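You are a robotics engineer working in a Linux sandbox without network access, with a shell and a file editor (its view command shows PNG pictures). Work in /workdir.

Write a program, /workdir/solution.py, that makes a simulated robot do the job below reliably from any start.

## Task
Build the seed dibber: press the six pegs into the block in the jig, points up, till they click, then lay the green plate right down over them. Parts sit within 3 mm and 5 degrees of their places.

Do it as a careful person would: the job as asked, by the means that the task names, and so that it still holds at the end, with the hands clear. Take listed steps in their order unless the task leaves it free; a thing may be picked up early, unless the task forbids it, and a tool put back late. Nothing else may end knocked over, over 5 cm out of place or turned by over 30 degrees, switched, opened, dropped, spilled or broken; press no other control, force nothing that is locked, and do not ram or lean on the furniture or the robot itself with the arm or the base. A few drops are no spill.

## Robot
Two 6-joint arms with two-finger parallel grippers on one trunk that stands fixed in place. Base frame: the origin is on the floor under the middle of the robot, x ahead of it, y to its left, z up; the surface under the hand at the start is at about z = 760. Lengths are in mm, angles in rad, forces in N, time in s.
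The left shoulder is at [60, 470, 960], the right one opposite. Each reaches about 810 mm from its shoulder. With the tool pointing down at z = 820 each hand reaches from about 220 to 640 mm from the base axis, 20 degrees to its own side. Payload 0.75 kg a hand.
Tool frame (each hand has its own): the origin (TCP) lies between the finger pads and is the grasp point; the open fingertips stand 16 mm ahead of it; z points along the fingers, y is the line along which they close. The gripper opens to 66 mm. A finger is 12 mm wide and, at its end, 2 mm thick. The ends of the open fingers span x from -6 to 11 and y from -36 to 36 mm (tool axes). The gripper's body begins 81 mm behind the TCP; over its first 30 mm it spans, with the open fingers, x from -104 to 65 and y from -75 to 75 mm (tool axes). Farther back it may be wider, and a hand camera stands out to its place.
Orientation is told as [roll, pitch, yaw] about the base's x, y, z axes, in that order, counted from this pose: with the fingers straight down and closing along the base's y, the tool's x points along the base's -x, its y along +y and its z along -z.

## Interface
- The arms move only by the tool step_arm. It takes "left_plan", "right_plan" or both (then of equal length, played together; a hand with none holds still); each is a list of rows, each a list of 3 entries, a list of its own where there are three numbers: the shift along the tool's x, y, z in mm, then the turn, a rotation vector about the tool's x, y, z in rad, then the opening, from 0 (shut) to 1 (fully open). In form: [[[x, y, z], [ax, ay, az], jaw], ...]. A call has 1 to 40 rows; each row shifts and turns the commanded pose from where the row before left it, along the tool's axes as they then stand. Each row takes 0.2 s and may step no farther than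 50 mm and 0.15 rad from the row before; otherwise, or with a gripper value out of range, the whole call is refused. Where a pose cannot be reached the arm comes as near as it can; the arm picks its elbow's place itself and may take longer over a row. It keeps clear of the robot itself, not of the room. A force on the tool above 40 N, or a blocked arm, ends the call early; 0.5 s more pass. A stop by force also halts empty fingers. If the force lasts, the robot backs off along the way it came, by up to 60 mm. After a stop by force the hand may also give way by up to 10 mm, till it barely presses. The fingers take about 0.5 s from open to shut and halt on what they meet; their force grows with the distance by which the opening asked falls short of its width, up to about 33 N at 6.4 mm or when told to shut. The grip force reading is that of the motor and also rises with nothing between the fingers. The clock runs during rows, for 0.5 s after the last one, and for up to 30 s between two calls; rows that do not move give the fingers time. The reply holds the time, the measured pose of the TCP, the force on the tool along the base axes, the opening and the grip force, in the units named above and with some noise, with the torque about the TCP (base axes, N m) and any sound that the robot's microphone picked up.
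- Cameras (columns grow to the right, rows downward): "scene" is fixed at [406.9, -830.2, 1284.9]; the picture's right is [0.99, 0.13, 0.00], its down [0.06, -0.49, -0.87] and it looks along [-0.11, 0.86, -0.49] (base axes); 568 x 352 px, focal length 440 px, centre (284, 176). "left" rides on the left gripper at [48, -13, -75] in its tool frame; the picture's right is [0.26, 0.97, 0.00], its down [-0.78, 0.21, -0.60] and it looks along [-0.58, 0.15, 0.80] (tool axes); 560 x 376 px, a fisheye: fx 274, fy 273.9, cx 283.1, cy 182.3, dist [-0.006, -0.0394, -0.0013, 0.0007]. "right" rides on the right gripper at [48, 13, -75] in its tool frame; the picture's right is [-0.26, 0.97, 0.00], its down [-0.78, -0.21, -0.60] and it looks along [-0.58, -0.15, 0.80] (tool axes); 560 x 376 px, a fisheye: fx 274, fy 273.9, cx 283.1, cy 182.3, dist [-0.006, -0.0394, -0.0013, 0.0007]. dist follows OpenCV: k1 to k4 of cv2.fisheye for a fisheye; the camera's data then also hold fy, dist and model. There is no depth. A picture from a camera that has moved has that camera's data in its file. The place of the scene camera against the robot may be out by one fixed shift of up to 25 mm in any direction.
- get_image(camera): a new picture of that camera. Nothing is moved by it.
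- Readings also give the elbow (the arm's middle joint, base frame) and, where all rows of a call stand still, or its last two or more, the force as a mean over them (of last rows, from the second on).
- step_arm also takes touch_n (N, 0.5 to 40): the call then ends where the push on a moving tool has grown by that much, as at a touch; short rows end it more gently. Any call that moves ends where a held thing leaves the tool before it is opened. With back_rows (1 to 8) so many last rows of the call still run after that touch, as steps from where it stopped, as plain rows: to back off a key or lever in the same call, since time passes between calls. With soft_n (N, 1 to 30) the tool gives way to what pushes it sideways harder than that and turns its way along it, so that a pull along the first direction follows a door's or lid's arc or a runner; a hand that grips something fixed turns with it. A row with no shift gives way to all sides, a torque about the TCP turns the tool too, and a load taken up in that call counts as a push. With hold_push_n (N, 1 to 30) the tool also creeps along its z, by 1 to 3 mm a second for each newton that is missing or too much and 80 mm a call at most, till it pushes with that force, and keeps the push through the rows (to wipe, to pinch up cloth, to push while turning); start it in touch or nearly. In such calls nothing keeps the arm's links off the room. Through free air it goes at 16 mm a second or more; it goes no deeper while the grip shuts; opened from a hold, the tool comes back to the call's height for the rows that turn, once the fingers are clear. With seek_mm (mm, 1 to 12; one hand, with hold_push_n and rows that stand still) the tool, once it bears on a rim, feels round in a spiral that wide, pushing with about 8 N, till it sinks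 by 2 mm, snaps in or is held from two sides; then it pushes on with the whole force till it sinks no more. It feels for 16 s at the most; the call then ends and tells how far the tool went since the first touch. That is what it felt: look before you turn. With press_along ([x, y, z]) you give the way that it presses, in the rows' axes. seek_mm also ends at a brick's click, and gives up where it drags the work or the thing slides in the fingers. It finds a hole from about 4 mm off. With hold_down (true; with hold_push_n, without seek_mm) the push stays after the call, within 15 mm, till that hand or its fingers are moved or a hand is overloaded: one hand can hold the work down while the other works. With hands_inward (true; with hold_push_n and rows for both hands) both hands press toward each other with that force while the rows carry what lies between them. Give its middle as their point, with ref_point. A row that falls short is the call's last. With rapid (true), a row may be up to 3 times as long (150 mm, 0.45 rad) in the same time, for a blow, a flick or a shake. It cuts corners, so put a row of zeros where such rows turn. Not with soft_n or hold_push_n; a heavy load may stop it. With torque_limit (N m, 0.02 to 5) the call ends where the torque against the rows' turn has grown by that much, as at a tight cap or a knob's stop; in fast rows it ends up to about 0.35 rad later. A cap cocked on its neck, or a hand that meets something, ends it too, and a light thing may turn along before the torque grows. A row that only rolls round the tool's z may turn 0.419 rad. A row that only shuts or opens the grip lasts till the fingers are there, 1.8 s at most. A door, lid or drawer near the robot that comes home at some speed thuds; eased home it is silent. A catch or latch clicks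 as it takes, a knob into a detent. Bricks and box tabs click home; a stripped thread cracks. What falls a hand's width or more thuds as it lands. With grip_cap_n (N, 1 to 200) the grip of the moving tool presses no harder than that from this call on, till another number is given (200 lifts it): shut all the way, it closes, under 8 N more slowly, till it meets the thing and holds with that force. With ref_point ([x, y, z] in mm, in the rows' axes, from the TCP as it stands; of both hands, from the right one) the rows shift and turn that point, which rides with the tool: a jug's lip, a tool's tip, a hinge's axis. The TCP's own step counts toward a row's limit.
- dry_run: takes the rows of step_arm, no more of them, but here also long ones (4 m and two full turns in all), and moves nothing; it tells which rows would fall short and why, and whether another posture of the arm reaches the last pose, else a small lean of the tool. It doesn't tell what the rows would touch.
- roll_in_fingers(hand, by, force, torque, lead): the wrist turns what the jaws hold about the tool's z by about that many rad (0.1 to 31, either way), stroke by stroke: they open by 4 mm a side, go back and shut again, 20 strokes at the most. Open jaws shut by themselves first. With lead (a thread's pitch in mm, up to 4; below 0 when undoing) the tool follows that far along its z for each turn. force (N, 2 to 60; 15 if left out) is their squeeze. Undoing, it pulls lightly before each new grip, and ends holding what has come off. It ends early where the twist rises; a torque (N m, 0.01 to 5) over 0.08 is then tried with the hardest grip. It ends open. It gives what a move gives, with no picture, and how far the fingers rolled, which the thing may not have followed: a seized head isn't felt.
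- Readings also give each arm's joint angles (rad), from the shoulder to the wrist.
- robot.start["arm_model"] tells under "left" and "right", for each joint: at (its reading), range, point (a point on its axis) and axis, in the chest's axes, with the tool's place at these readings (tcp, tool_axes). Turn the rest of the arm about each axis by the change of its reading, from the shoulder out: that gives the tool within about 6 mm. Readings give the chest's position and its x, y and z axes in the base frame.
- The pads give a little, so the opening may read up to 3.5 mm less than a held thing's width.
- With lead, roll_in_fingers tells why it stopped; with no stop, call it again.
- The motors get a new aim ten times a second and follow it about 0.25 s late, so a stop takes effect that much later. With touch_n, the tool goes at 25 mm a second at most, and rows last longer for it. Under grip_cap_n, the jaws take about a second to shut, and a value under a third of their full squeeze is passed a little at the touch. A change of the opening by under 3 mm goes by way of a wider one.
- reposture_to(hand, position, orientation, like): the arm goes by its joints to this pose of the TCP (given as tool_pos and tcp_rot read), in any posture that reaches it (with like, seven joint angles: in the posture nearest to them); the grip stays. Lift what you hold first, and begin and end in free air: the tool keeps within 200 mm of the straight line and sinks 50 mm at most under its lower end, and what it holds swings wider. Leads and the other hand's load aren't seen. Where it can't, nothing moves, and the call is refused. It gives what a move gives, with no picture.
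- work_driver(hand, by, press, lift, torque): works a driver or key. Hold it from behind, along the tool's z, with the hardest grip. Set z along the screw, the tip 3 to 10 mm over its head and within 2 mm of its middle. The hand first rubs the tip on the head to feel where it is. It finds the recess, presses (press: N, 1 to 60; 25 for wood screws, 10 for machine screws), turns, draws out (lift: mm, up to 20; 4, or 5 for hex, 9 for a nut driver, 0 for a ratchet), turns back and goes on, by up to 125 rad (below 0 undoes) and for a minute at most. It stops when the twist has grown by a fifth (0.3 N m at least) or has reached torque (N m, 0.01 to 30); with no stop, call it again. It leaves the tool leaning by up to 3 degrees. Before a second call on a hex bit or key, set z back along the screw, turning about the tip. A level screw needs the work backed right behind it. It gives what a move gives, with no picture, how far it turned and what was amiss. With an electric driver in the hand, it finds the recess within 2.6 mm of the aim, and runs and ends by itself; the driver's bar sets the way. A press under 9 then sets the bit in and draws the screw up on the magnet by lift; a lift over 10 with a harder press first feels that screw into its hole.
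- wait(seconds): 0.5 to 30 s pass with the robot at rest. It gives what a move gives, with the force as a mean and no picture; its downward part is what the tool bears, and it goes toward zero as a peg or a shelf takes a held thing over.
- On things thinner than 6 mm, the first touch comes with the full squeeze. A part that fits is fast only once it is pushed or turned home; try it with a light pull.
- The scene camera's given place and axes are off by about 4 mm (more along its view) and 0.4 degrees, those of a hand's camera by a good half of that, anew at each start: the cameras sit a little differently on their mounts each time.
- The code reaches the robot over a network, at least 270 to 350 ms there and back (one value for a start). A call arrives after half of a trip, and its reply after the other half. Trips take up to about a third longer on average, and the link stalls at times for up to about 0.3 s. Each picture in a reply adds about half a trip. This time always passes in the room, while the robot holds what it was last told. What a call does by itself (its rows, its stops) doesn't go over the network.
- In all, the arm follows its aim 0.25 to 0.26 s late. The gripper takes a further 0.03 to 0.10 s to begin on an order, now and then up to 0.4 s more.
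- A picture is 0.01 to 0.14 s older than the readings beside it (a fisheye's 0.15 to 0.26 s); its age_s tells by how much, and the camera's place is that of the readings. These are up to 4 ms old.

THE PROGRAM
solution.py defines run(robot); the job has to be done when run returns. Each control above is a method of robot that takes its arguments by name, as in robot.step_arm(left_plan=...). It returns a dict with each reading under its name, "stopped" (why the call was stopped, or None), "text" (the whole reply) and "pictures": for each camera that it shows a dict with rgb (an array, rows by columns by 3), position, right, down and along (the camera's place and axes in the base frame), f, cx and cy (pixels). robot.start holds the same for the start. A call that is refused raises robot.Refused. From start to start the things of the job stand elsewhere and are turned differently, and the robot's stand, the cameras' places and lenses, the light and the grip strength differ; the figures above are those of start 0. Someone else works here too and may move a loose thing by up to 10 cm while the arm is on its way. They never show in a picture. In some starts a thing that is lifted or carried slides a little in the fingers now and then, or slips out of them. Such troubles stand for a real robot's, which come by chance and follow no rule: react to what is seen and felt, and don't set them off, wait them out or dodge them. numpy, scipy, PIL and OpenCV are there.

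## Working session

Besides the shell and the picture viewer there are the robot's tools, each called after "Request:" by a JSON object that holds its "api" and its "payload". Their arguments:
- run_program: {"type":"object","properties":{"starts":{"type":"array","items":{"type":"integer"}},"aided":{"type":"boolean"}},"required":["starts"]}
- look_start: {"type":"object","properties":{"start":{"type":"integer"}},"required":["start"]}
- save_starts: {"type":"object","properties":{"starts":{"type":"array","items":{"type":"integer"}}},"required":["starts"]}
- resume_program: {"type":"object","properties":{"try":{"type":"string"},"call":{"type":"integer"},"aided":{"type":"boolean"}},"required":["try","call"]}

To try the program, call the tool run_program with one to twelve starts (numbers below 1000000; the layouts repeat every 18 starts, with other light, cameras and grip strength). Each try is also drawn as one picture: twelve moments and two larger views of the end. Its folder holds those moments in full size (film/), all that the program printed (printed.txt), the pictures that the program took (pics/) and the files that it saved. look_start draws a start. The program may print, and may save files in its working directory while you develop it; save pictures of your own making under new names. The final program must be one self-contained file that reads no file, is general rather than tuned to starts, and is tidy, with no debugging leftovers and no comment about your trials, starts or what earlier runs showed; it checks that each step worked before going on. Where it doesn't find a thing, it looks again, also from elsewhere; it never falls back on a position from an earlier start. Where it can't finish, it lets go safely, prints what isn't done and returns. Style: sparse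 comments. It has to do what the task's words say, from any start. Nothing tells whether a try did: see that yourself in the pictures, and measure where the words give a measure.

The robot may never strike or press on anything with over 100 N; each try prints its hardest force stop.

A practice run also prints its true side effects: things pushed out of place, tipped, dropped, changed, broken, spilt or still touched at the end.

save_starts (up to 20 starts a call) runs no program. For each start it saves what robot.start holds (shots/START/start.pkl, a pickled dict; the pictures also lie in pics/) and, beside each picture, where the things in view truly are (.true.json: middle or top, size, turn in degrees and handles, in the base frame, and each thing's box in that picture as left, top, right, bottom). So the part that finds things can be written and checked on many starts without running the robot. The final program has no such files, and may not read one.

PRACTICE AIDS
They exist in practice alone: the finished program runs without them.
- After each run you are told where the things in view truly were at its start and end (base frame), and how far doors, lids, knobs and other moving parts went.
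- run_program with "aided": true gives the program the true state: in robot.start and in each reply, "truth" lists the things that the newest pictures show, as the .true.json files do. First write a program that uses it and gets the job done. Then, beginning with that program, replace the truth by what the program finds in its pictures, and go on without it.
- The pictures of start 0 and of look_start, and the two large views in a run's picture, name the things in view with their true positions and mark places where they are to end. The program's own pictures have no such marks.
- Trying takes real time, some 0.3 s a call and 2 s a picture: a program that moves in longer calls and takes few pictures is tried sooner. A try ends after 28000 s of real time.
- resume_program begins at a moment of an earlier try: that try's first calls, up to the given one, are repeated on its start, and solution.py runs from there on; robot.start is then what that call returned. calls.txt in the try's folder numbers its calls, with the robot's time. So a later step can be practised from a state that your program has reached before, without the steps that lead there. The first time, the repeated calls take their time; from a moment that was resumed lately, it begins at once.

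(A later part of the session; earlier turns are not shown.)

Request:
{"api": "run_program", "payload": {"starts": [91,92,93,94,95,96,97,98,99,100,101,102]}}

```text
start 91: the program ran to its end; ended at 396 s after 182 calls; force stops 0; side effects: none; picture: runs/033_start91/film.png
truly, at the start (base frame, mm): depth plate middle [378.0, -259.0, 783.0], turned -75.0 degrees; dibber peg middle [269.0, 53.0, 786.0], turned -36.0 degrees; dibber peg middle [313.0, 126.0, 767.0], turned 37.0 degrees; dibber peg middle [388.0, 135.0, 786.0], turned 92.0 degrees; dibber peg middle [327.0, -24.0, 786.0], turned 86.0 degrees; dibber peg middle [365.0, 42.0, 800.0], turned -56.0 degrees; dibber peg middle [472.0, 50.0, 786.0], turned 152.0 degrees; peg rack middle [354.0, 60.0, 773.0], turned -56.0 degrees; dibber block middle [415.0, -100.0, 778.0], turned -90.0 degrees; plate rest middle [378.0, -259.0, 769.0], turned -75.0 degrees; ink pad lid middle [555.0, 17.0, 762.0], turned to 180.0 degrees (shut 0.0, open 180.0); mount board card middle [565.0, 140.0, 761.0], turned -87.0 degrees; ink pad middle [555.0, -57.0, 766.0], turned 0.0 degrees; rubber stamp middle [550.0, -150.0, 799.0], turned -90.0 degrees; blunt pencil middle [580.0, -278.0, 763.0], turned -86.0 degrees; front bottom slat middle [680.0, -60.0, 813.0], turned -90.0 degrees
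truly, at the end (base frame, mm): depth plate middle [415.0, -101.0, 795.0], turned -90.0 degrees; dibber peg middle [433.0, -101.0, 805.0], turned 10.0 degrees; dibber peg middle [397.0, -141.0, 804.0], turned -161.0 degrees; dibber peg middle [397.0, -61.0, 804.0], turned 132.0 degrees; dibber peg middle [397.0, -101.0, 804.0], turned 79.0 degrees; dibber peg middle [433.0, -141.0, 804.0], turned -75.0 degrees; dibber peg middle [433.0, -60.0, 804.0], turned 136.0 degrees; sharpener crank middle [600.0, -499.0, 818.0], turned to 0.0 degrees (shut 0.0, open 360.0); plate rest middle [378.0, -259.0, 769.0], turned -75.0 degrees; blunt pencil middle [580.0, -278.0, 763.0], turned -86.0 degrees; blunt pencil middle [610.0, -278.0, 763.0], turned -93.0 degrees
truly, parts that move: ink pad lid turns from 0 (shut) to 180 (open) degrees: 180 at the start, 180 to 180 on the way, 180 at the end; front left nail slides from 0 (shut) to 20 (open) mm: 0 at the start, 0 to 0 on the way, 0 at the end; front right nail slides from 0 (shut) to 20 (open) mm: 0 at the start, 0 to 0 on the way, 0 at the end; sharpener crank turns from 0 (shut) to 360 (open) degrees: 0 at the start, 0 to 0 on the way, 0 at the end
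The dibber is built.

start 92: the program ran to its end; ended at 347 s after 161 calls; force stops 0; side effects: none; picture: runs/033_start92/film.png
truly, at the start (base frame, mm): depth plate middle [353.0, -383.0, 783.0], turned -128.0 degrees; dibber peg middle [300.0, 105.0, 786.0], turned 159.0 degrees; dibber peg middle [398.0, 115.0, 786.0], turned 106.0 degrees; dibber peg middle [487.0, 130.0, 786.0], turned -70.0 degrees; dibber peg middle [310.0, -15.0, 800.0], turned -79.0 degrees; dibber peg middle [351.0, -7.0, 800.0], turned -79.0 degrees; dibber peg middle [424.0, -2.0, 786.0], turned 169.0 degrees; plate rest middle [353.0, -383.0, 769.0], turned -128.0 degrees; peg rack middle [347.0, 13.0, 773.0], turned -79.0 degrees; blunt pencil middle [580.0, -328.0, 763.0], turned -86.0 degrees; shavings tray middle [600.0, -470.0, 790.0], turned -90.0 degrees; rubber stamp middle [550.0, -200.0, 799.0], turned -90.0 degrees; blunt pencil middle [610.0, -328.0, 763.0], turned -93.0 degrees; sharpener crank middle [600.0, -549.0, 818.0], turned to 0.0 degrees (shut 0.0, open 360.0); dibber block middle [415.0, -150.0, 778.0], turned -90.0 degrees; mount board card middle [565.0, 90.0, 761.0], turned -87.0 degrees
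truly, at the end (base frame, mm): depth plate middle [415.0, -150.0, 795.0], turned -90.0 degrees; dibber peg middle [433.0, -110.0, 804.0], turned 127.0 degrees; dibber peg middle [433.0, -150.0, 804.0], turned 151.0 degrees; dibber peg middle [397.0, -109.0, 805.0], turned -137.0 degrees; dibber peg middle [397.0, -150.0, 804.0], turned -98.0 degrees; dibber peg middle [397.0, -190.0, 804.0], turned -97.0 degrees; dibber peg middle [433.0, -190.0, 804.0], turned -30.0 degrees; plate rest middle [353.0, -383.0, 769.0], turned -128.0 degrees; sharpener crank middle [600.0, -549.0, 818.0], turned to 0.0 degrees (shut 0.0, open 360.0); shavings tray middle [600.0, -470.0, 790.0], turned -90.0 degrees; blunt pencil middle [580.0, -328.0, 763.0], turned -86.0 degrees; scribbled paper sheet middle [619.0, 366.0, 760.0], its own corners [[539.0, 466.0, 760.0], [551.0, 257.0, 760.0], [699.0, 265.0, 760.0], [687.0, 475.0, 760.0]], 100% lying open; blunt pencil middle [610.0, -328.0, 763.0], turned -93.0 degrees; dibber block middle [415.0, -150.0, 778.0], turned -90.0 degrees; rubber stamp middle [550.0, -200.0, 799.0], turned -90.0 degrees
truly, parts that move: sharpener crank turns from 0 (shut) to 360 (open) degrees: 0 at the start, 0 to 0 on the way, 0 at the end; ink pad lid turns from 0 (shut) to 180 (open) degrees: 180 at the start, 180 to 180 on the way, 180 at the end; front left nail slides from 0 (shut) to 20 (open) mm: 0 at the start, 0 to 0 on the way, 0 at the end; front right nail slides from 0 (shut) to 20 (open) mm: 0 at the start, 0 to 0 on the way, 0 at the end; back left nail slides from 0 (shut) to 20 (open) mm: 0 at the start, 0 to 0 on the way, 0 at the end
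The dibber is built.

start 93: the program ran to its end; ended at 356 s after 167 calls; force stops 0; side effects: none; picture: runs/033_start93/film.png
truly, at the start (base frame, mm): depth plate middle [410.0, -303.0, 783.0], turned -98.0 degrees; dibber peg middle [326.0, 190.0, 786.0], turned -144.0 degrees; dibber peg middle [357.0, 87.0, 800.0], turned -85.0 degrees; dibber peg middle [479.0, 165.0, 786.0], turned -134.0 degrees; dibber peg middle [318.0, 42.0, 800.0], turned -85.0 degrees; dibber peg middle [360.0, 45.0, 800.0], turned -85.0 degrees; dibber peg middle [476.0, 39.0, 786.0], turned 51.0 degrees; peg rack middle [358.0, 66.0, 773.0], turned -85.0 degrees; plate rest middle [410.0, -303.0, 769.0], turned -98.0 degrees; rubber stamp middle [550.0, -150.0, 799.0], turned -90.0 degrees; dibber block middle [415.0, -100.0, 778.0], turned -90.0 degrees; blunt pencil middle [580.0, -278.0, 763.0], turned -86.0 degrees; blunt pencil middle [610.0, -278.0, 763.0], turned -93.0 degrees; mount board card middle [565.0, 140.0, 761.0], turned -87.0 degrees; ink pad lid middle [555.0, 17.0, 762.0], turned to 180.0 degrees (shut 0.0, open 180.0); ink pad middle [555.0, -57.0, 766.0], turned 0.0 degrees
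truly, at the end (base frame, mm): depth plate middle [415.0, -99.0, 795.0], turned -90.0 degrees; dibber peg middle [397.0, -59.0, 805.0], turned -95.0 degrees; dibber peg middle [398.0, -139.0, 804.0], turned -101.0 degrees; dibber peg middle [433.0, -59.0, 805.0], turned 177.0 degrees; dibber peg middle [434.0, -99.0, 804.0], turned -100.0 degrees; dibber peg middle [434.0, -139.0, 804.0], turned -100.0 degrees; dibber peg middle [397.0, -99.0, 804.0], turned 39.0 degrees; plate rest middle [410.0, -303.0, 769.0], turned -98.0 degrees; sharpener crank middle [600.0, -499.0, 818.0], turned to 0.0 degrees (shut 0.0, open 360.0); shavings tray middle [600.0, -420.0, 790.0], turned -90.0 degrees; scribbled paper sheet middle [619.0, 416.0, 760.0], its own corners [[539.0, 516.0, 760.0], [551.0, 307.0, 760.0], [699.0, 315.0, 760.0], [687.0, 525.0, 760.0]], 100% lying open; blunt pencil middle [580.0, -278.0, 763.0], turned -86.0 degrees; blunt pencil middle [610.0, -278.0, 763.0], turned -93.0 degrees
truly, parts that move: ink pad lid turns from 0 (shut) to 180 (open) degrees: 180 at the start, 180 to 180 on the way, 180 at the end; front left nail slides from 0 (shut) to 20 (open) mm: 0 at the start, 0 to 0 on the way, 0 at the end; front right nail slides from 0 (shut) to 20 (open) mm: 0 at the start, 0 to 0 on the way, 0 at the end; sharpener crank turns from 0 (shut) to 360 (open) degrees: 0 at the start, 0 to 0 on the way, 0 at the end; kitchen scale tare button slides from 0 (shut) to 2 (open) mm: -0 at the start, -0 to -0 on the way, -0 at the end
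The dibber is built.

start 94: the program ran to its end; ended at 356 s after 168 calls; force stops 0; side effects: none; picture: runs/033_start94/film.png
truly, at the start (base frame, mm): depth plate middle [403.0, -412.0, 783.0], turned -85.0 degrees; dibber peg middle [326.0, 7.0, 786.0], turned 121.0 degrees; dibber peg middle [437.0, 87.0, 786.0], turned 113.0 degrees; dibber peg middle [476.0, 75.0, 786.0], turned -127.0 degrees; dibber peg middle [349.0, -59.0, 786.0], turned 177.0 degrees; dibber peg middle [437.0, -73.0, 786.0], turned -100.0 degrees; dibber peg middle [508.0, -65.0, 786.0], turned 9.0 degrees; plate rest middle [403.0, -412.0, 769.0], turned -85.0 degrees; peg rack middle [430.0, -10.0, 773.0], turned -90.0 degrees; dibber block middle [465.0, -200.0, 778.0], turned -90.0 degrees; rubber stamp middle [600.0, -250.0, 799.0], turned -90.0 degrees; blunt pencil middle [630.0, -378.0, 763.0], turned -86.0 degrees; blunt pencil middle [660.0, -378.0, 763.0], turned -93.0 degrees; shavings tray middle [650.0, -520.0, 790.0], turned -90.0 degrees; sharpener crank middle [650.0, -599.0, 818.0], turned to 0.0 degrees (shut 0.0, open 360.0); mount board card middle [615.0, 40.0, 761.0], turned -87.0 degrees
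truly, at the end (base frame, mm): depth plate middle [466.0, -201.0, 795.0], turned -90.0 degrees; dibber peg middle [447.0, -201.0, 804.0], turned 104.0 degrees; dibber peg middle [483.0, -201.0, 804.0], turned 158.0 degrees; dibber peg middle [484.0, -241.0, 804.0], turned -83.0 degrees; dibber peg middle [447.0, -161.0, 805.0], turned 162.0 degrees; dibber peg middle [483.0, -161.0, 804.0], turned -135.0 degrees; dibber peg middle [448.0, -241.0, 804.0], turned 42.0 degrees; plate rest middle [403.0, -412.0, 769.0], turned -85.0 degrees; sharpener crank middle [650.0, -599.0, 818.0], turned to 0.0 degrees (shut 0.0, open 360.0); shavings tray middle [650.0, -520.0, 790.0], turned -90.0 degrees; dibber block middle [465.0, -201.0, 778.0], turned -90.0 degrees; blunt pencil middle [630.0, -378.0, 763.0], turned -86.0 degrees; blunt pencil middle [660.0, -378.0, 763.0], turned -93.0 degrees; rubber stamp middle [600.0, -250.0, 799.0], turned -90.0 degrees
truly, parts that move: sharpener crank turns from 0 (shut) to 360 (open) degrees: 0 at the start, 0 to 0 on the way, 0 at the end; ink pad lid turns from 0 (shut) to 180 (open) degrees: 180 at the start, 180 to 180 on the way, 180 at the end; front left nail slides from 0 (shut) to 20 (open) mm: 0 at the start, 0 to 0 on the way, 0 at the end; front right nail slides from 0 (shut) to 20 (open) mm: 0 at the start, 0 to 0 on the way, 0 at the end; paper drawer slides from 0 (shut) to 330 (open) mm: 0 at the start, 0 to 0 on the way, 0 at the end; back left nail slides from 0 (shut) to 20 (open) mm: 0 at the start, 0 to 0 on the way, 0 at the end; kitchen scale tare button slides from 0 (shut) to 2 (open) mm: -0 at the start, -0 to -0 on the way, -0 at the end
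Setback: the right arm was stopped: stopped in row 8 (right hand): the held thing left the tool; the commanded pose is now the measured one
The dibber is built.

start 95: the program ran to its end; ended at 373 s after 165 calls; force stops 0; side effects: none; picture: runs/033_start95/film.png
truly, at the start (base frame, mm): depth plate middle [379.0, -358.0, 783.0], turned -126.0 degrees; dibber peg middle [302.0, 105.0, 786.0], turned 157.0 degrees; dibber peg middle [380.0, 61.0, 800.0], turned -90.0 degrees; dibber peg middle [420.0, 116.0, 786.0], turned 165.0 degrees; dibber peg middle [349.0, -36.0, 786.0], turned 41.0 degrees; dibber peg middle [390.0, -37.0, 767.0], turned 0.0 degrees; dibber peg middle [501.0, 34.0, 786.0], turned -180.0 degrees; peg rack middle [380.0, 40.0, 773.0], turned -90.0 degrees; dibber block middle [415.0, -150.0, 778.0], turned -90.0 degrees; ink pad lid middle [555.0, -33.0, 762.0], turned to 180.0 degrees (shut 0.0, open 180.0); mount board card middle [565.0, 90.0, 761.0], turned -87.0 degrees; ink pad middle [555.0, -107.0, 766.0], turned 0.0 degrees; rubber stamp middle [550.0, -200.0, 799.0], turned -90.0 degrees; plate rest middle [379.0, -358.0, 769.0], turned -126.0 degrees; front bottom slat middle [680.0, -110.0, 813.0], turned -90.0 degrees; blunt pencil middle [580.0, -328.0, 763.0], turned -86.0 degrees
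truly, at the end (base frame, mm): depth plate middle [416.0, -150.0, 795.0], turned -89.0 degrees; dibber peg middle [398.0, -190.0, 804.0], turned 115.0 degrees; dibber peg middle [434.0, -190.0, 804.0], turned -119.0 degrees; dibber peg middle [433.0, -110.0, 804.0], turned 89.0 degrees; dibber peg middle [434.0, -150.0, 804.0], turned 30.0 degrees; dibber peg middle [397.0, -150.0, 804.0], turned -4.0 degrees; dibber peg middle [397.0, -110.0, 804.0], turned 135.0 degrees; plate rest middle [379.0, -358.0, 769.0], turned -126.0 degrees; sharpener crank middle [600.0, -549.0, 818.0], turned to 0.0 degrees (shut 0.0, open 360.0); shavings tray middle [600.0, -470.0, 790.0], turned -90.0 degrees; blunt pencil middle [580.0, -328.0, 763.0], turned -86.0 degrees; blunt pencil middle [610.0, -328.0, 763.0], turned -93.0 degrees; dibber block middle [415.0, -150.0, 778.0], turned -90.0 degrees; rubber stamp middle [550.0, -200.0, 799.0], turned -90.0 degrees
truly, parts that move: ink pad lid turns from 0 (shut) to 180 (open) degrees: 180 at the start, 180 to 180 on the way, 180 at the end; sharpener crank turns from 0 (shut) to 360 (open) degrees: 0 at the start, 0 to 0 on the way, 0 at the end; front left nail slides from 0 (shut) to 20 (open) mm: 0 at the start, 0 to 0 on the way, 0 at the end; front right nail slides from 0 (shut) to 20 (open) mm: 0 at the start, 0 to 0 on the way, 0 at the end
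The dibber is built.

start 96: the program ran to its end; ended at 397 s after 178 calls; force stops 0; side effects: none; picture: runs/033_start96/film.png
truly, at the start (base frame, mm): depth plate middle [296.0, -320.0, 783.0], turned -64.0 degrees; dibber peg middle [300.0, 99.0, 800.0], turned -93.0 degrees; dibber peg middle [342.0, 97.0, 800.0], turned -93.0 degrees; dibber peg middle [493.0, 51.0, 786.0], turned -83.0 degrees; dibber peg middle [298.0, 57.0, 800.0], turned -93.0 degrees; dibber peg middle [365.0, -61.0, 786.0], turned -126.0 degrees; dibber peg middle [456.0, -7.0, 768.0], turned 18.0 degrees; peg rack middle [341.0, 76.0, 773.0], turned -93.0 degrees; dibber block middle [415.0, -150.0, 778.0], turned -90.0 degrees; plate rest middle [296.0, -320.0, 769.0], turned -64.0 degrees; rubber stamp middle [550.0, -200.0, 799.0], turned -90.0 degrees; mount board card middle [565.0, 90.0, 761.0], turned -87.0 degrees; ink pad middle [555.0, -107.0, 766.0], turned 0.0 degrees; ink pad lid middle [555.0, -33.0, 762.0], turned to 180.0 degrees (shut 0.0, open 180.0); blunt pencil middle [580.0, -328.0, 763.0], turned -86.0 degrees
truly, at the end (base frame, mm): depth plate middle [414.0, -149.0, 795.0], turned -90.0 degrees; dibber peg middle [432.0, -149.0, 805.0], turned -137.0 degrees; dibber peg middle [432.0, -189.0, 805.0], turned -146.0 degrees; dibber peg middle [396.0, -109.0, 804.0], turned -135.0 degrees; dibber peg middle [396.0, -150.0, 804.0], turned -102.0 degrees; dibber peg middle [397.0, -190.0, 804.0], turned -156.0 degrees; dibber peg middle [432.0, -109.0, 805.0], turned 146.0 degrees; plate rest middle [296.0, -320.0, 769.0], turned -64.0 degrees; sharpener crank middle [600.0, -549.0, 818.0], turned to 0.0 degrees (shut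 0.0, open 360.0); shavings tray middle [600.0, -470.0, 790.0], turned -90.0 degrees; blunt pencil middle [580.0, -328.0, 763.0], turned -86.0 degrees; blunt pencil middle [610.0, -328.0, 763.0], turned -93.0 degrees; scribbled paper sheet middle [619.0, 366.0, 760.0], its own corners [[539.0, 466.0, 760.0], [551.0, 257.0, 760.0], [699.0, 265.0, 760.0], [687.0, 475.0, 760.0]], 100% lying open; dibber block middle [415.0, -149.0, 778.0], turned -90.0 degrees; rubber stamp middle [550.0, -200.0, 799.0], turned -90.0 degrees
truly, parts that move: ink pad lid turns from 0 (shut) to 180 (open) degrees: 180 at the start, 180 to 180 on the way, 180 at the end; front left nail slides from 0 (shut) to 20 (open) mm: 0 at the start, 0 to 0 on the way, 0 at the end; front right nail slides from 0 (shut) to 20 (open) mm: 0 at the start, 0 to 0 on the way, 0 at the end; sharpener crank turns from 0 (shut) to 360 (open) degrees: 0 at the start, 0 to 0 on the way, 0 at the end
Setback: the peg is not seen where it was
The dibber is built.

start 97: the program ran to its end; ended at 359 s after 162 calls; force stops 0; side effects: none; picture: runs/033_start97/film.png
truly, at the start (base frame, mm): depth plate middle [403.0, -349.0, 783.0], turned -89.0 degrees; dibber peg middle [331.0, 146.0, 786.0], turned 93.0 degrees; dibber peg middle [380.0, 111.0, 800.0], turned -90.0 degrees; dibber peg middle [422.0, 111.0, 800.0], turned -90.0 degrees; dibber peg middle [278.0, 34.0, 786.0], turned 8.0 degrees; dibber peg middle [402.0, 25.0, 786.0], turned -62.0 degrees; dibber peg middle [474.0, 49.0, 786.0], turned 80.0 degrees; peg rack middle [380.0, 90.0, 773.0], turned -90.0 degrees; dibber block middle [415.0, -100.0, 778.0], turned -90.0 degrees; rubber stamp middle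 [550.0, -150.0, 799.0], turned -90.0 degrees; plate rest middle [403.0, -349.0, 769.0], turned -89.0 degrees; ink pad lid middle [555.0, 17.0, 762.0], turned to 180.0 degrees (shut 0.0, open 180.0); mount board card middle [565.0, 140.0, 761.0], turned -87.0 degrees; blunt pencil middle [580.0, -278.0, 763.0], turned -86.0 degrees; ink pad middle [555.0, -57.0, 766.0], turned 0.0 degrees; blunt pencil middle [610.0, -278.0, 763.0], turned -93.0 degrees
truly, at the end (base frame, mm): depth plate middle [415.0, -101.0, 795.0], turned -90.0 degrees; dibber peg middle [397.0, -61.0, 804.0], turned 135.0 degrees; dibber peg middle [434.0, -101.0, 804.0], turned -71.0 degrees; dibber peg middle [433.0, -61.0, 805.0], turned -90.0 degrees; dibber peg middle [434.0, -141.0, 805.0], turned -7.0 degrees; dibber peg middle [398.0, -141.0, 804.0], turned -77.0 degrees; dibber peg middle [398.0, -101.0, 804.0], turned 82.0 degrees; plate rest middle [403.0, -349.0, 769.0], turned -89.0 degrees; sharpener crank middle [600.0, -499.0, 818.0], turned to 0.0 degrees (shut 0.0, open 360.0); shavings tray middle [600.0, -420.0, 790.0], turned -90.0 degrees; scribbled paper sheet middle [619.0, 416.0, 760.0], its own corners [[539.0, 516.0, 760.0], [551.0, 307.0, 760.0], [699.0, 315.0, 760.0], [687.0, 525.0, 760.0]], 100% lying open; blunt pencil middle [580.0, -278.0, 763.0], turned -86.0 degrees; blunt pencil middle [610.0, -278.0, 763.0], turned -93.0 degrees
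truly, parts that move: ink pad lid turns from 0 (shut) to 180 (open) degrees: 180 at the start, 180 to 180 on the way, 180 at the end; front left nail slides from 0 (shut) to 20 (open) mm: 0 at the start, 0 to 0 on the way, 0 at the end; front right nail slides from 0 (shut) to 20 (open) mm: 0 at the start, 0 to 0 on the way, 0 at the end; sharpener crank turns from 0 (shut) to 360 (open) degrees: 0 at the start, 0 to 0 on the way, 0 at the end; back left nail slides from 0 (shut) to 20 (open) mm: 0 at the start, 0 to 0 on the way, 0 at the end; kitchen scale tare button slides from 0 (shut) to 2 (open) mm: -0 at the start, -0 to -0 on the way, -0 at the end
The dibber is built.

start 98: the program ran to its end; ended at 385 s after 178 calls; force stops 0; side effects: none; picture: runs/033_start98/film.png
truly, at the start (base frame, mm): depth plate middle [381.0, -350.0, 783.0], turned -80.0 degrees; dibber peg middle [291.0, 100.0, 786.0], turned -164.0 degrees; dibber peg middle [413.0, 151.0, 800.0], turned -105.0 degrees; dibber peg middle [453.0, 140.0, 800.0], turned -105.0 degrees; dibber peg middle [259.0, 19.0, 786.0], turned 176.0 degrees; dibber peg middle [405.0, 79.0, 786.0], turned -169.0 degrees; dibber peg middle [441.0, -1.0, 786.0], turned 97.0 degrees; peg rack middle [407.0, 131.0, 773.0], turned -105.0 degrees; plate rest middle [381.0, -350.0, 769.0], turned -80.0 degrees; dibber block middle [415.0, -100.0, 778.0], turned -90.0 degrees; rubber stamp middle [550.0, -150.0, 799.0], turned -90.0 degrees; blunt pencil middle [580.0, -278.0, 763.0], turned -86.0 degrees; ink pad lid middle [555.0, 17.0, 762.0], turned to 180.0 degrees (shut 0.0, open 180.0); blunt pencil middle [610.0, -278.0, 763.0], turned -93.0 degrees; ink pad middle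 [555.0, -57.0, 766.0], turned 0.0 degrees; mount board card middle [565.0, 140.0, 761.0], turned -87.0 degrees
truly, at the end (base frame, mm): depth plate middle [415.0, -101.0, 795.0], turned -91.0 degrees; dibber peg middle [397.0, -101.0, 804.0], turned 149.0 degrees; dibber peg middle [398.0, -61.0, 804.0], turned -152.0 degrees; dibber peg middle [434.0, -61.0, 804.0], turned -152.0 degrees; dibber peg middle [434.0, -101.0, 805.0], turned 128.0 degrees; dibber peg middle [397.0, -141.0, 804.0], turned 121.0 degrees; dibber peg middle [433.0, -142.0, 805.0], turned 101.0 degrees; plate rest middle [381.0, -350.0, 769.0], turned -80.0 degrees; sharpener crank middle [600.0, -499.0, 818.0], turned to 0.0 degrees (shut 0.0, open 360.0); shavings tray middle [600.0, -420.0, 790.0], turned -90.0 degrees; blunt pencil middle [580.0, -278.0, 763.0], turned -86.0 degrees; blunt pencil middle [610.0, -278.0, 763.0], turned -93.0 degrees; peg rack middle [407.0, 132.0, 773.0], turned -105.0 degrees
truly, parts that move: ink pad lid turns from 0 (shut) to 180 (open) degrees: 180 at the start, 180 to 180 on the way, 180 at the end; sharpener crank turns from 0 (shut) to 360 (open) degrees: 0 at the start, 0 to 0 on the way, 0 at the end; front left nail slides from 0 (shut) to 20 (open) mm: 0 at the start, 0 to 0 on the way, 0 at the end; front right nail slides from 0 (shut) to 20 (open) mm: 0 at the start, 0 to 0 on the way, 0 at the end
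The dibber is built.

start 99: the program ran to its end; ended at 421 s after 191 calls; force stops 0; side effects: none; picture: runs/033_start99/film.png
truly, at the start (base frame, mm): depth plate middle [451.0, -284.0, 783.0], turned -91.0 degrees; dibber peg middle [295.0, 191.0, 786.0], turned -114.0 degrees; dibber peg middle [358.0, 199.0, 786.0], turned 93.0 degrees; dibber peg middle [455.0, 215.0, 786.0], turned 42.0 degrees; dibber peg middle [324.0, 58.0, 786.0], turned -166.0 degrees; dibber peg middle [365.0, 88.0, 786.0], turned -73.0 degrees; dibber peg middle [438.0, 76.0, 786.0], turned -77.0 degrees; plate rest middle [451.0, -284.0, 769.0], turned -91.0 degrees; peg rack middle [380.0, 140.0, 773.0], turned -90.0 degrees; dibber block middle [415.0, -50.0, 778.0], turned -90.0 degrees; rubber stamp middle [550.0, -100.0, 799.0], turned -90.0 degrees; blunt pencil middle [580.0, -228.0, 763.0], turned -86.0 degrees; blunt pencil middle [610.0, -228.0, 763.0], turned -93.0 degrees; shavings tray middle [600.0, -370.0, 790.0], turned -90.0 degrees; ink pad middle [555.0, -7.0, 766.0], turned 0.0 degrees; ink pad lid middle [555.0, 67.0, 762.0], turned to 180.0 degrees (shut 0.0, open 180.0)
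truly, at the end (base frame, mm): depth plate middle [415.0, -49.0, 795.0], turned -90.0 degrees; dibber peg middle [397.0, -9.0, 804.0], turned -116.0 degrees; dibber peg middle [433.0, -9.0, 804.0], turned 124.0 degrees; dibber peg middle [397.0, -49.0, 804.0], turned -4.0 degrees; dibber peg middle [433.0, -90.0, 805.0], turned 178.0 degrees; dibber peg middle [397.0, -89.0, 804.0], turned -138.0 degrees; dibber peg middle [433.0, -49.0, 804.0], turned -73.0 degrees; sharpener crank middle [600.0, -449.0, 818.0], turned to 0.0 degrees (shut 0.0, open 360.0); plate rest middle [451.0, -283.0, 769.0], turned -91.0 degrees; peg rack middle [380.0, 140.0, 773.0], turned -90.0 degrees; blunt pencil middle [580.0, -228.0, 763.0], turned -86.0 degrees
truly, parts that move: ink pad lid turns from 0 (shut) to 180 (open) degrees: 180 at the start, 180 to 180 on the way, 180 at the end; front left nail slides from 0 (shut) to 20 (open) mm: 0 at the start, 0 to 0 on the way, 0 at the end; front right nail slides from 0 (shut) to 20 (open) mm: 0 at the start, 0 to 0 on the way, 0 at the end; sharpener crank turns from 0 (shut) to 360 (open) degrees: 0 at the start, 0 to 0 on the way, 0 at the end; kitchen scale tare button slides from 0 (shut) to 2 (open) mm: -0 at the start, -0 to -0 on the way, -0 at the end
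Setback: the right arm was stopped: stopped in row 8 (right hand): the held thing left the tool; the commanded pose is now the measured one
Setback: the right arm was stopped: stopped in row 8 (right hand): the held thing left the tool; the commanded pose is now the measured one
The dibber is built.

start 100: the program ran to its end; ended at 441 s after 203 calls; force stops 0; side effects: none; picture: runs/033_start100/film.png
truly, at the start (base frame, mm): depth plate middle [306.0, -295.0, 783.0], turned -112.0 degrees; dibber peg middle [333.0, 155.0, 786.0], turned 88.0 degrees; dibber peg middle [365.0, 153.0, 786.0], turned 115.0 degrees; dibber peg middle [460.0, 134.0, 786.0], turned 89.0 degrees; dibber peg middle [291.0, 74.0, 786.0], turned -11.0 degrees; dibber peg middle [369.0, 19.0, 786.0], turned 138.0 degrees; dibber peg middle [471.0, 19.0, 786.0], turned -67.0 degrees; dibber block middle [415.0, -100.0, 778.0], turned -90.0 degrees; plate rest middle [306.0, -295.0, 769.0], turned -112.0 degrees; peg rack middle [380.0, 90.0, 773.0], turned -90.0 degrees; rubber stamp middle [550.0, -150.0, 799.0], turned -90.0 degrees; ink pad middle [555.0, -57.0, 766.0], turned 0.0 degrees; blunt pencil middle [580.0, -278.0, 763.0], turned -86.0 degrees; ink pad lid middle [555.0, 17.0, 762.0], turned to 180.0 degrees (shut 0.0, open 180.0); mount board card middle [565.0, 140.0, 761.0], turned -87.0 degrees; blunt pencil middle [610.0, -278.0, 763.0], turned -93.0 degrees
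truly, at the end (base frame, mm): depth plate middle [415.0, -101.0, 795.0], turned -90.0 degrees; dibber peg middle [396.0, -60.0, 805.0], turned 40.0 degrees; dibber peg middle [397.0, -100.0, 804.0], turned -165.0 degrees; dibber peg middle [433.0, -60.0, 804.0], turned 27.0 degrees; dibber peg middle [397.0, -141.0, 805.0], turned -21.0 degrees; dibber peg middle [433.0, -141.0, 804.0], turned 124.0 degrees; dibber peg middle [433.0, -101.0, 805.0], turned -40.0 degrees; plate rest middle [306.0, -295.0, 769.0], turned -112.0 degrees; sharpener crank middle [600.0, -499.0, 818.0], turned to 0.0 degrees (shut 0.0, open 360.0); shavings tray middle [600.0, -420.0, 790.0], turned -90.0 degrees; blunt pencil middle [580.0, -278.0, 763.0], turned -86.0 degrees; blunt pencil middle [610.0, -278.0, 763.0], turned -93.0 degrees
truly, parts that move: ink pad lid turns from 0 (shut) to 180 (open) degrees: 180 at the start, 180 to 180 on the way, 180 at the end; front left nail slides from 0 (shut) to 20 (open) mm: 0 at the start, 0 to 0 on the way, 0 at the end; front right nail slides from 0 (shut) to 20 (open) mm: 0 at the start, 0 to 0 on the way, 0 at the end; sharpener crank turns from 0 (shut) to 360 (open) degrees: 0 at the start, 0 to 0 on the way, 0 at the end
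The dibber is built.

start 101: the program ran to its end; ended at 363 s after 163 calls; force stops 0; side effects: none; picture: runs/033_start101/film.png
truly, at the start (base frame, mm): depth plate middle [313.0, -223.0, 783.0], turned -103.0 degrees; dibber peg middle [243.0, 92.0, 786.0], turned 72.0 degrees; dibber peg middle [376.0, 120.0, 800.0], turned -79.0 degrees; dibber peg middle [418.0, 128.0, 800.0], turned -79.0 degrees; dibber peg middle [331.0, 14.0, 786.0], turned -96.0 degrees; dibber peg middle [358.0, -24.0, 786.0], turned 30.0 degrees; dibber peg middle [414.0, 17.0, 786.0], turned 84.0 degrees; plate rest middle [313.0, -223.0, 769.0], turned -103.0 degrees; rubber stamp middle [550.0, -150.0, 799.0], turned -90.0 degrees; blunt pencil middle [580.0, -278.0, 763.0], turned -86.0 degrees; blunt pencil middle [610.0, -278.0, 763.0], turned -93.0 degrees; dibber block middle [415.0, -100.0, 778.0], turned -90.0 degrees; shavings tray middle [600.0, -420.0, 790.0], turned -90.0 degrees; peg rack middle [380.0, 100.0, 773.0], turned -79.0 degrees; front right nail middle [680.0, -181.0, 829.0], slid to 0.0 (shut 0.0, open 20.0); ink pad middle [555.0, -57.0, 766.0], turned 0.0 degrees
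truly, at the end (base frame, mm): depth plate middle [415.0, -100.0, 795.0], turned -90.0 degrees; dibber peg middle [397.0, -141.0, 805.0], turned 31.0 degrees; dibber peg middle [397.0, -60.0, 804.0], turned -69.0 degrees; dibber peg middle [433.0, -60.0, 805.0], turned -70.0 degrees; dibber peg middle [433.0, -100.0, 804.0], turned -111.0 degrees; dibber peg middle [433.0, -141.0, 805.0], turned 58.0 degrees; dibber peg middle [397.0, -101.0, 804.0], turned 71.0 degrees; sharpener crank middle [600.0, -499.0, 818.0], turned to 0.0 degrees (shut 0.0, open 360.0); shavings tray middle [600.0, -420.0, 790.0], turned -90.0 degrees; plate rest middle [313.0, -223.0, 769.0], turned -103.0 degrees; blunt pencil middle [580.0, -278.0, 763.0], turned -86.0 degrees; blunt pencil middle [610.0, -278.0, 763.0], turned -93.0 degrees
truly, parts that move: front right nail slides from 0 (shut) to 20 (open) mm: 0 at the start, 0 to 0 on the way, 0 at the end; kitchen scale tare button slides from 0 (shut) to 2 (open) mm: -0 at the start, -0 to -0 on the way, -0 at the end; sharpener crank turns from 0 (shut) to 360 (open) degrees: 0 at the start, 0 to 0 on the way, 0 at the end; ink pad lid turns from 0 (shut) to 180 (open) degrees: 180 at the start, 180 to 180 on the way, 180 at the end; front left nail slides from 0 (shut) to 20 (open) mm: 0 at the start, 0 to 0 on the way, 0 at the end
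The dibber is built.

start 102: the program ran to its end; ended at 349 s after 162 calls; force stops 0; side effects: none; picture: runs/033_start102/film.png
truly, at the start (base frame, mm): depth plate middle [480.0, -272.0, 783.0], turned -101.0 degrees; dibber peg middle [306.0, 145.0, 786.0], turned -16.0 degrees; dibber peg middle [397.0, 135.0, 800.0], turned -92.0 degrees; dibber peg middle [439.0, 133.0, 800.0], turned -92.0 degrees; dibber peg middle [279.0, 83.0, 786.0], turned 134.0 degrees; dibber peg middle [360.0, -3.0, 786.0], turned 21.0 degrees; dibber peg middle [446.0, 25.0, 786.0], turned 159.0 degrees; peg rack middle [396.0, 114.0, 773.0], turned -92.0 degrees; mount board card middle [565.0, 140.0, 761.0], turned -87.0 degrees; dibber block middle [415.0, -100.0, 778.0], turned -90.0 degrees; plate rest middle [480.0, -272.0, 769.0], turned -101.0 degrees; ink pad lid middle [555.0, 17.0, 762.0], turned to 180.0 degrees (shut 0.0, open 180.0); rubber stamp middle [550.0, -150.0, 799.0], turned -90.0 degrees; ink pad middle [555.0, -57.0, 766.0], turned 0.0 degrees; blunt pencil middle [580.0, -278.0, 763.0], turned -86.0 degrees; blunt pencil middle [610.0, -278.0, 763.0], turned -93.0 degrees
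truly, at the end (base frame, mm): depth plate middle [414.0, -100.0, 795.0], turned -90.0 degrees; dibber peg middle [396.0, -101.0, 804.0], turned -94.0 degrees; dibber peg middle [432.0, -60.0, 804.0], turned -152.0 degrees; dibber peg middle [396.0, -60.0, 804.0], turned -108.0 degrees; dibber peg middle [396.0, -141.0, 804.0], turned 103.0 degrees; dibber peg middle [432.0, -101.0, 804.0], turned 7.0 degrees; dibber peg middle [432.0, -141.0, 804.0], turned 145.0 degrees; sharpener crank middle [600.0, -499.0, 818.0], turned to 0.0 degrees (shut 0.0, open 360.0); shavings tray middle [600.0, -420.0, 790.0], turned -90.0 degrees; plate rest middle [481.0, -272.0, 769.0], turned -101.0 degrees; blunt pencil middle [580.0, -278.0, 763.0], turned -86.0 degrees; blunt pencil middle [610.0, -278.0, 763.0], turned -93.0 degrees
truly, parts that move: ink pad lid turns from 0 (shut) to 180 (open) degrees: 180 at the start, 180 to 180 on the way, 180 at the end; front left nail slides from 0 (shut) to 20 (open) mm: 0 at the start, 0 to 0 on the way, 0 at the end; back left nail slides from 0 (shut) to 20 (open) mm: 0 at the start, 0 to 0 on the way, 0 at the end; front right nail slides from 0 (shut) to 20 (open) mm: 0 at the start, 0 to 0 on the way, 0 at the end; sharpener crank turns from 0 (shut) to 360 (open) degrees: 0 at the start, 0 to 0 on the way, 0 at the end
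The dibber is built.
```

View /workdir/runs/033_start99/film.png

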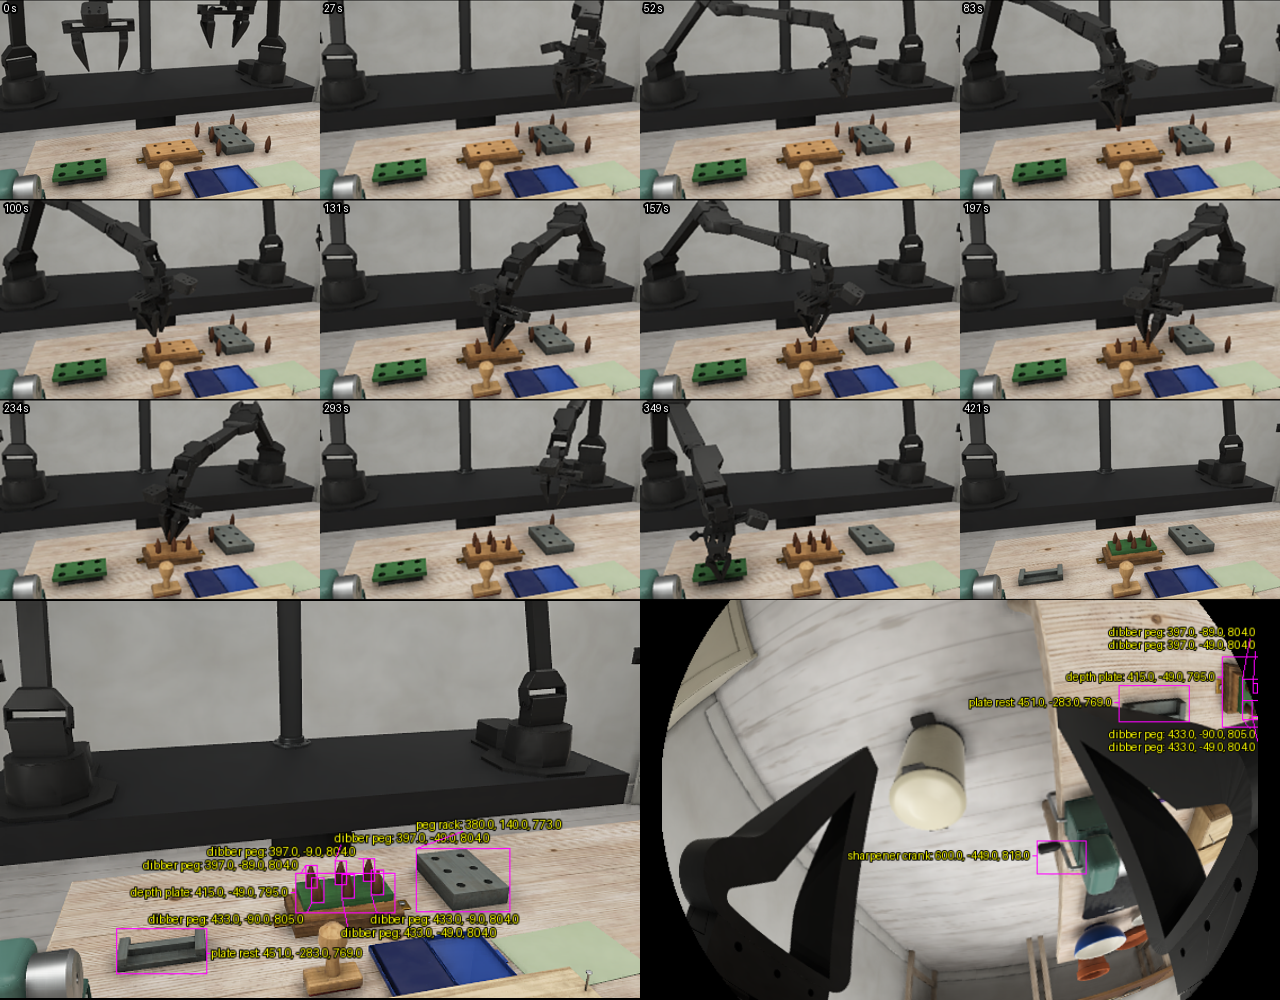

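```bash
cd /workdir/runs; for s in 94 99; do echo == $s; cat 033_start$s/printed.txt; tail -45 033_start$s/calls.txt | cut -c1-200; done; grep -l "left the tool" 0{29,30,31,32,33}_*/printed.txt
```

```text
== 94
Setback: the right arm was stopped: stopped in row 8 (right hand): the held thing left the tool; the commanded pose is now the measured one
The dibber is built.
124 270.5 s step_arm
125 272.6 s step_arm
126 272.9 s get_image
127 276.0 s step_arm
128 278.7 s step_arm
129 281.2 s step_arm
130 283.1 s step_arm
131 285.0 s step_arm
132 286.4 s step_arm
133 287.8 s step_arm
134 290.1 s step_arm
135 292.8 s step_arm
136 293.1 s get_image
137 295.7 s step_arm
138 296.1 s get_image
139 299.4 s step_arm
140 299.7 s get_image
141 302.6 s step_arm
142 304.1 s step_arm
143 307.4 s step_arm
144 308.7 s step_arm
145 310.1 s step_arm
146 312.2 s step_arm
147 312.6 s get_image
148 314.8 s step_arm
149 315.1 s get_image
150 318.3 s step_arm
151 318.6 s get_image
152 321.6 s step_arm
153 323.1 s step_arm
154 325.6 s step_arm
155 328.2 s step_arm
156 328.6 s get_image
157 331.3 s step_arm
158 331.8 s get_image
159 335.2 s step_arm
160 338.5 s step_arm
161 339.8 s step_arm
162 341.2 s step_arm
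163 343.6 s step_arm
164 345.4 s step_arm
165 345.8 s get_image
166 351.4 s step_arm
167 351.7 s get_image
168 355.7 s step_arm
== 99
Setback: the right arm was stopped: stopped in row 8 (right hand): the held thing left the tool; the commanded pose is now the measured one
Setback: the right arm was stopped: stopped in row 8 (right hand): the held thing left the tool; the commanded pose is now the measured one
The dibber is built.
147 334.7 s get_image
148 336.8 s step_arm
149 337.2 s get_image
150 340.8 s step_arm
151 343.5 s step_arm
152 343.9 s get_image
153 346.8 s step_arm
154 348.8 s step_arm
155 351.8 s step_arm
156 353.0 s step_arm
157 354.5 s step_arm
158 356.4 s step_arm
159 356.7 s get_image
160 358.8 s step_arm
161 359.2 s get_image
162 362.5 s step_arm
163 362.9 s get_image
164 365.8 s step_arm
165 367.8 s step_arm
166 370.3 s step_arm
167 371.6 s step_arm
168 373.5 s step_arm
169 375.3 s step_arm
170 375.7 s get_image
171 377.8 s step_arm
172 378.2 s get_image
173 381.5 s step_arm
174 381.8 s get_image
175 384.7 s step_arm
176 386.7 s step_arm
177 389.3 s step_arm
178 392.2 s step_arm
179 392.5 s get_image
180 395.2 s step_arm
181 395.6 s get_image
182 399.2 s step_arm
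183 402.1 s step_arm
184 403.4 s step_arm
185 404.9 s step_arm
186 407.1 s step_arm
187 409.2 s step_arm
188 409.6 s get_image
189 414.9 s step_arm
190 415.3 s get_image
191 420.4 s step_arm
029_start46/printed.txt
030_start71/printed.txt
033_start94/printed.txt
033_start99/printed.txt
```

```bash
cd /workdir; cat runs/029_start46/printed.txt runs/030_start71/printed.txt; grep -n "def .*plate" solution.py; ls runs/033_start99/pics | tail -22
```

```text
Setback: the right arm was stopped: stopped in row 9 (right hand): the held thing left the tool; the commanded pose is now the measured one
Setback: the plate is not over the pegs
The dibber is built.
Setback: the right arm was stopped: stopped in row 8 (right hand): the held thing left the tool; the commanded pose is now the measured one
The dibber is built.
759:def plate_face(view):
768:def plate_edges(holes):
776:def fit_plate(views, T, spread, pegs=(), reaches=(16, 8, 3)):
809:def refit_plate(view, T):
815:def find_plate(view):
1179:    def search_plate(self):
1487:    def plate_seat(self):
1495:    def plate_grip(self):
1510:    def take_plate(self):
1529:    def lay_plate(self, arm):
1553:    def plate_gap(self):
1563:    def press_plate(self, x):
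186_right.json
186_right.png
194_right.json
194_right.png
196_right.json
196_right.png
198_right.json
198_right.png
206_right.json
206_right.png
208_right.json
208_right.png
210_right.json
210_right.png
216_right.json
216_right.png
218_right.json
218_right.png
225_right.json
225_right.png
228_right.json
228_right.png
```

```bash
cd /workdir; sed -n '/def take_plate\|def pick_plate\|def lift_plate/,$p' solution.py | head -260
```

```text
    def take_plate(self):
        self.search_plate()
        arm, grip = self.plate_grip()
        self.travel(arm, self.plate @ grip, OPEN)
        for height in (22, 0):
            seen = refit_plate(arm.view(), self.plate)
            if seen is None or norm(seen[:3, 3] - self.plate[:3, 3]) > 15:
                raise Setback("the plate is not seen where it was")
            self.plate = seen
            arm.approach(raised(seen @ grip, height), 2.0, 2)
        arm.grip(0)
        if not -5 < arm.opening - PLATE.size[1] < 2:
            raise Setback("the fingers did not close on the plate")
        if self.rest is None and abs(self.plate[2, 3] - PLATE.top) < 5:
            self.rest = raised(self.plate, -PLATE.size[2])
        arm.plate, arm.source = inv(arm.tool) @ self.plate, arm.tool
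        arm.plate[1, 3] = 0
        arm.load = apply(arm.plate, np.array(list(itertools.product((-0.5, 0.5), (-0.5, 0.5), [-1]))) * PLATE.size)

    def lay_plate(self, arm):
        tools, costs = self.laying(arm, inv(arm.plate))
        way = (costs + 0.5 * abs(self.cal.joints(arm.side, tools) - arm.q).max(1)).argmin()

        def over(height):
            return raised(self.laying(arm, inv(arm.plate))[0][way], height)
        self.travel(arm, over(0))
        for look in range(4):
            seen = refit_plate(arm.view(), arm.tool @ arm.plate)
            if arm.opening < PLATE.size[1] - 8:
                raise Setback("the plate has left the fingers")
            if seen is not None:
                arm.plate = inv(arm.tool) @ seen
            if look and norm(arm.tool[:3, 3] - over(45)[:3, 3]) < 3:
                break
            arm.approach(over(45), 1.5, 2)
        arm.move(over(20), 2.5)
        if arm.tool[2, 3] > over(28)[2, 3]:
            raise Setback("the plate rests on the points of the pegs")
        tips = apply(over(0), hand_points(PLATE.size[1]))[:, 2].min()
        arm.move(over(max(BLOCK.top - tips, -2)), 2)
        arm.let_go(OPEN)
        self.plate, self.laid = self.plate_seat, True

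    def plate_gap(self):
        """How far the plate's highest corner stands above where it belongs."""
        views, seat, pegs = self.block_views(), self.plate_seat, [self.seat(BLOCK, i) for i in range(6)]
        fits = [fit_plate(views, guess, (2, 2, 10, 5, 5, 1), pegs) for guess in rivals(seat)]
        T, share = max(fits, key=lambda fit: fit[1])
        if share < 0.25 or norm(T[:2, 3] - seat[:2, 3]) > 6:
            self.laid = False
            raise Setback("the plate is not over the pegs")
        return T[2, 3] - seat[2, 3] + abs(T[2, :2]) @ PLATE.size[:2] / 2

    def press_plate(self, x):
        """Presses on the plate between the pegs with the shut fingers, and tells how far too high they stay."""
        tools = np.array([self.plate_seat @ pose(X * x, attitude(spin, 0)) @ pose(-FINGERTIP)
                          for spin in np.arange(4) * math.pi / 2])
        arm = min(self.arms, key=lambda a: a.strain(tools).min())
        goal = tools[arm.strain(tools).argmin()]
        self.travel(arm, goal, 0)
        arm.approach(raised(goal, 36), 1.5)
        for height in (24, 12, 0):
            arm.move(raised(goal, height), 2.5)
            if arm.tool[2, 3] > goal[2, 3] + height + 8:
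                break
        else:
            arm.press(goal, [6])
        return arm.tool[2, 3] - goal[2, 3]

    def step(self):
        """Does the next thing that the state of the job calls for."""
        for arm in self.arms:
            if arm.held:
                return self.put_aside(arm)
            if arm.plate is not None:
                return self.lay_plate(arm)
        if self.filled - self.clicked:
            self.press_home(min(self.filled - self.clicked))
        elif self.missing and (self.lost or not self.pegs):
            self.search_pegs(8 if self.pegs else None)
            if self.missing and not self.pegs:
                raise Setback("a peg was not found")
        elif self.pegs:
            arm, peg, grip, destination = Planner(self).next_move()
            self.pick(arm, peg, grip)
            self.put(arm, *destination)
        elif not self.laid:
            self.take_plate()
        elif self.plate_gap() > FLUSH and max(self.press_plate(x) for x in (-20, 20)) > FLUSH:
            raise Setback("the plate is not right down")
        else:
            self.done = True

    def recover(self, arm):
        """Finds out what the hand still holds, and opens it if that is nothing."""
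        if arm.jaw:
            return
        arm.grip(0)
        if arm.opening < 5:
            if arm.held:
                self.lost += [arm.tool[:3, 3], arm.source[:3, 3]]
            if arm.plate is not None:
                self.laid = norm(arm.tool[:2, 3] - self.plate_seat[:2, 3]) < 50
            arm.rise()
        if arm.opening < 5 or not len(arm.load):
            arm.grip(min(OPEN, max(AJAR, arm.opening + 12)))

    def build(self):
        for setbacks in range(MAX_SETBACKS):
            self.variety = min(0.5 * setbacks, 3)
            with reported():
                for arm in self.arms:
                    self.recover(arm)
                if not self.cal.settled:
                    self.survey()
                while not self.done:
                    self.step()
                return

    def withdraw(self, arm):
        """Puts down what the hand still holds, and takes it out of the way."""
        with reported():
            self.recover(arm)
            if arm.held:
                self.put_aside(arm)
        with reported():
            if len(arm.load):
                self.travel(arm, arm.source)
                arm.approach(raised(arm.source, 1), 2)
        with reported():
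            if len(arm.load):
                arm.let_go(AJAR if arm.held else OPEN)
            self.park(arm)

    def undone(self):
        counts = ((6 - len(self.filled), "not in the block"), (len(self.filled - self.clicked), "not clicked home"))
        notes = ["%d peg(s) %s" % count for count in counts if count[0]]
        return notes + ["the plate is not confirmed to be right down" if self.laid else "the plate is not laid"]


def run(robot):
    job = Job(robot)
    job.build()
    for arm in sorted(job.arms, key=lambda a: a in job.parked):
        job.withdraw(arm)
    print("The dibber is built." if job.done else "Not done: " + "; ".join(job.undone()))
```

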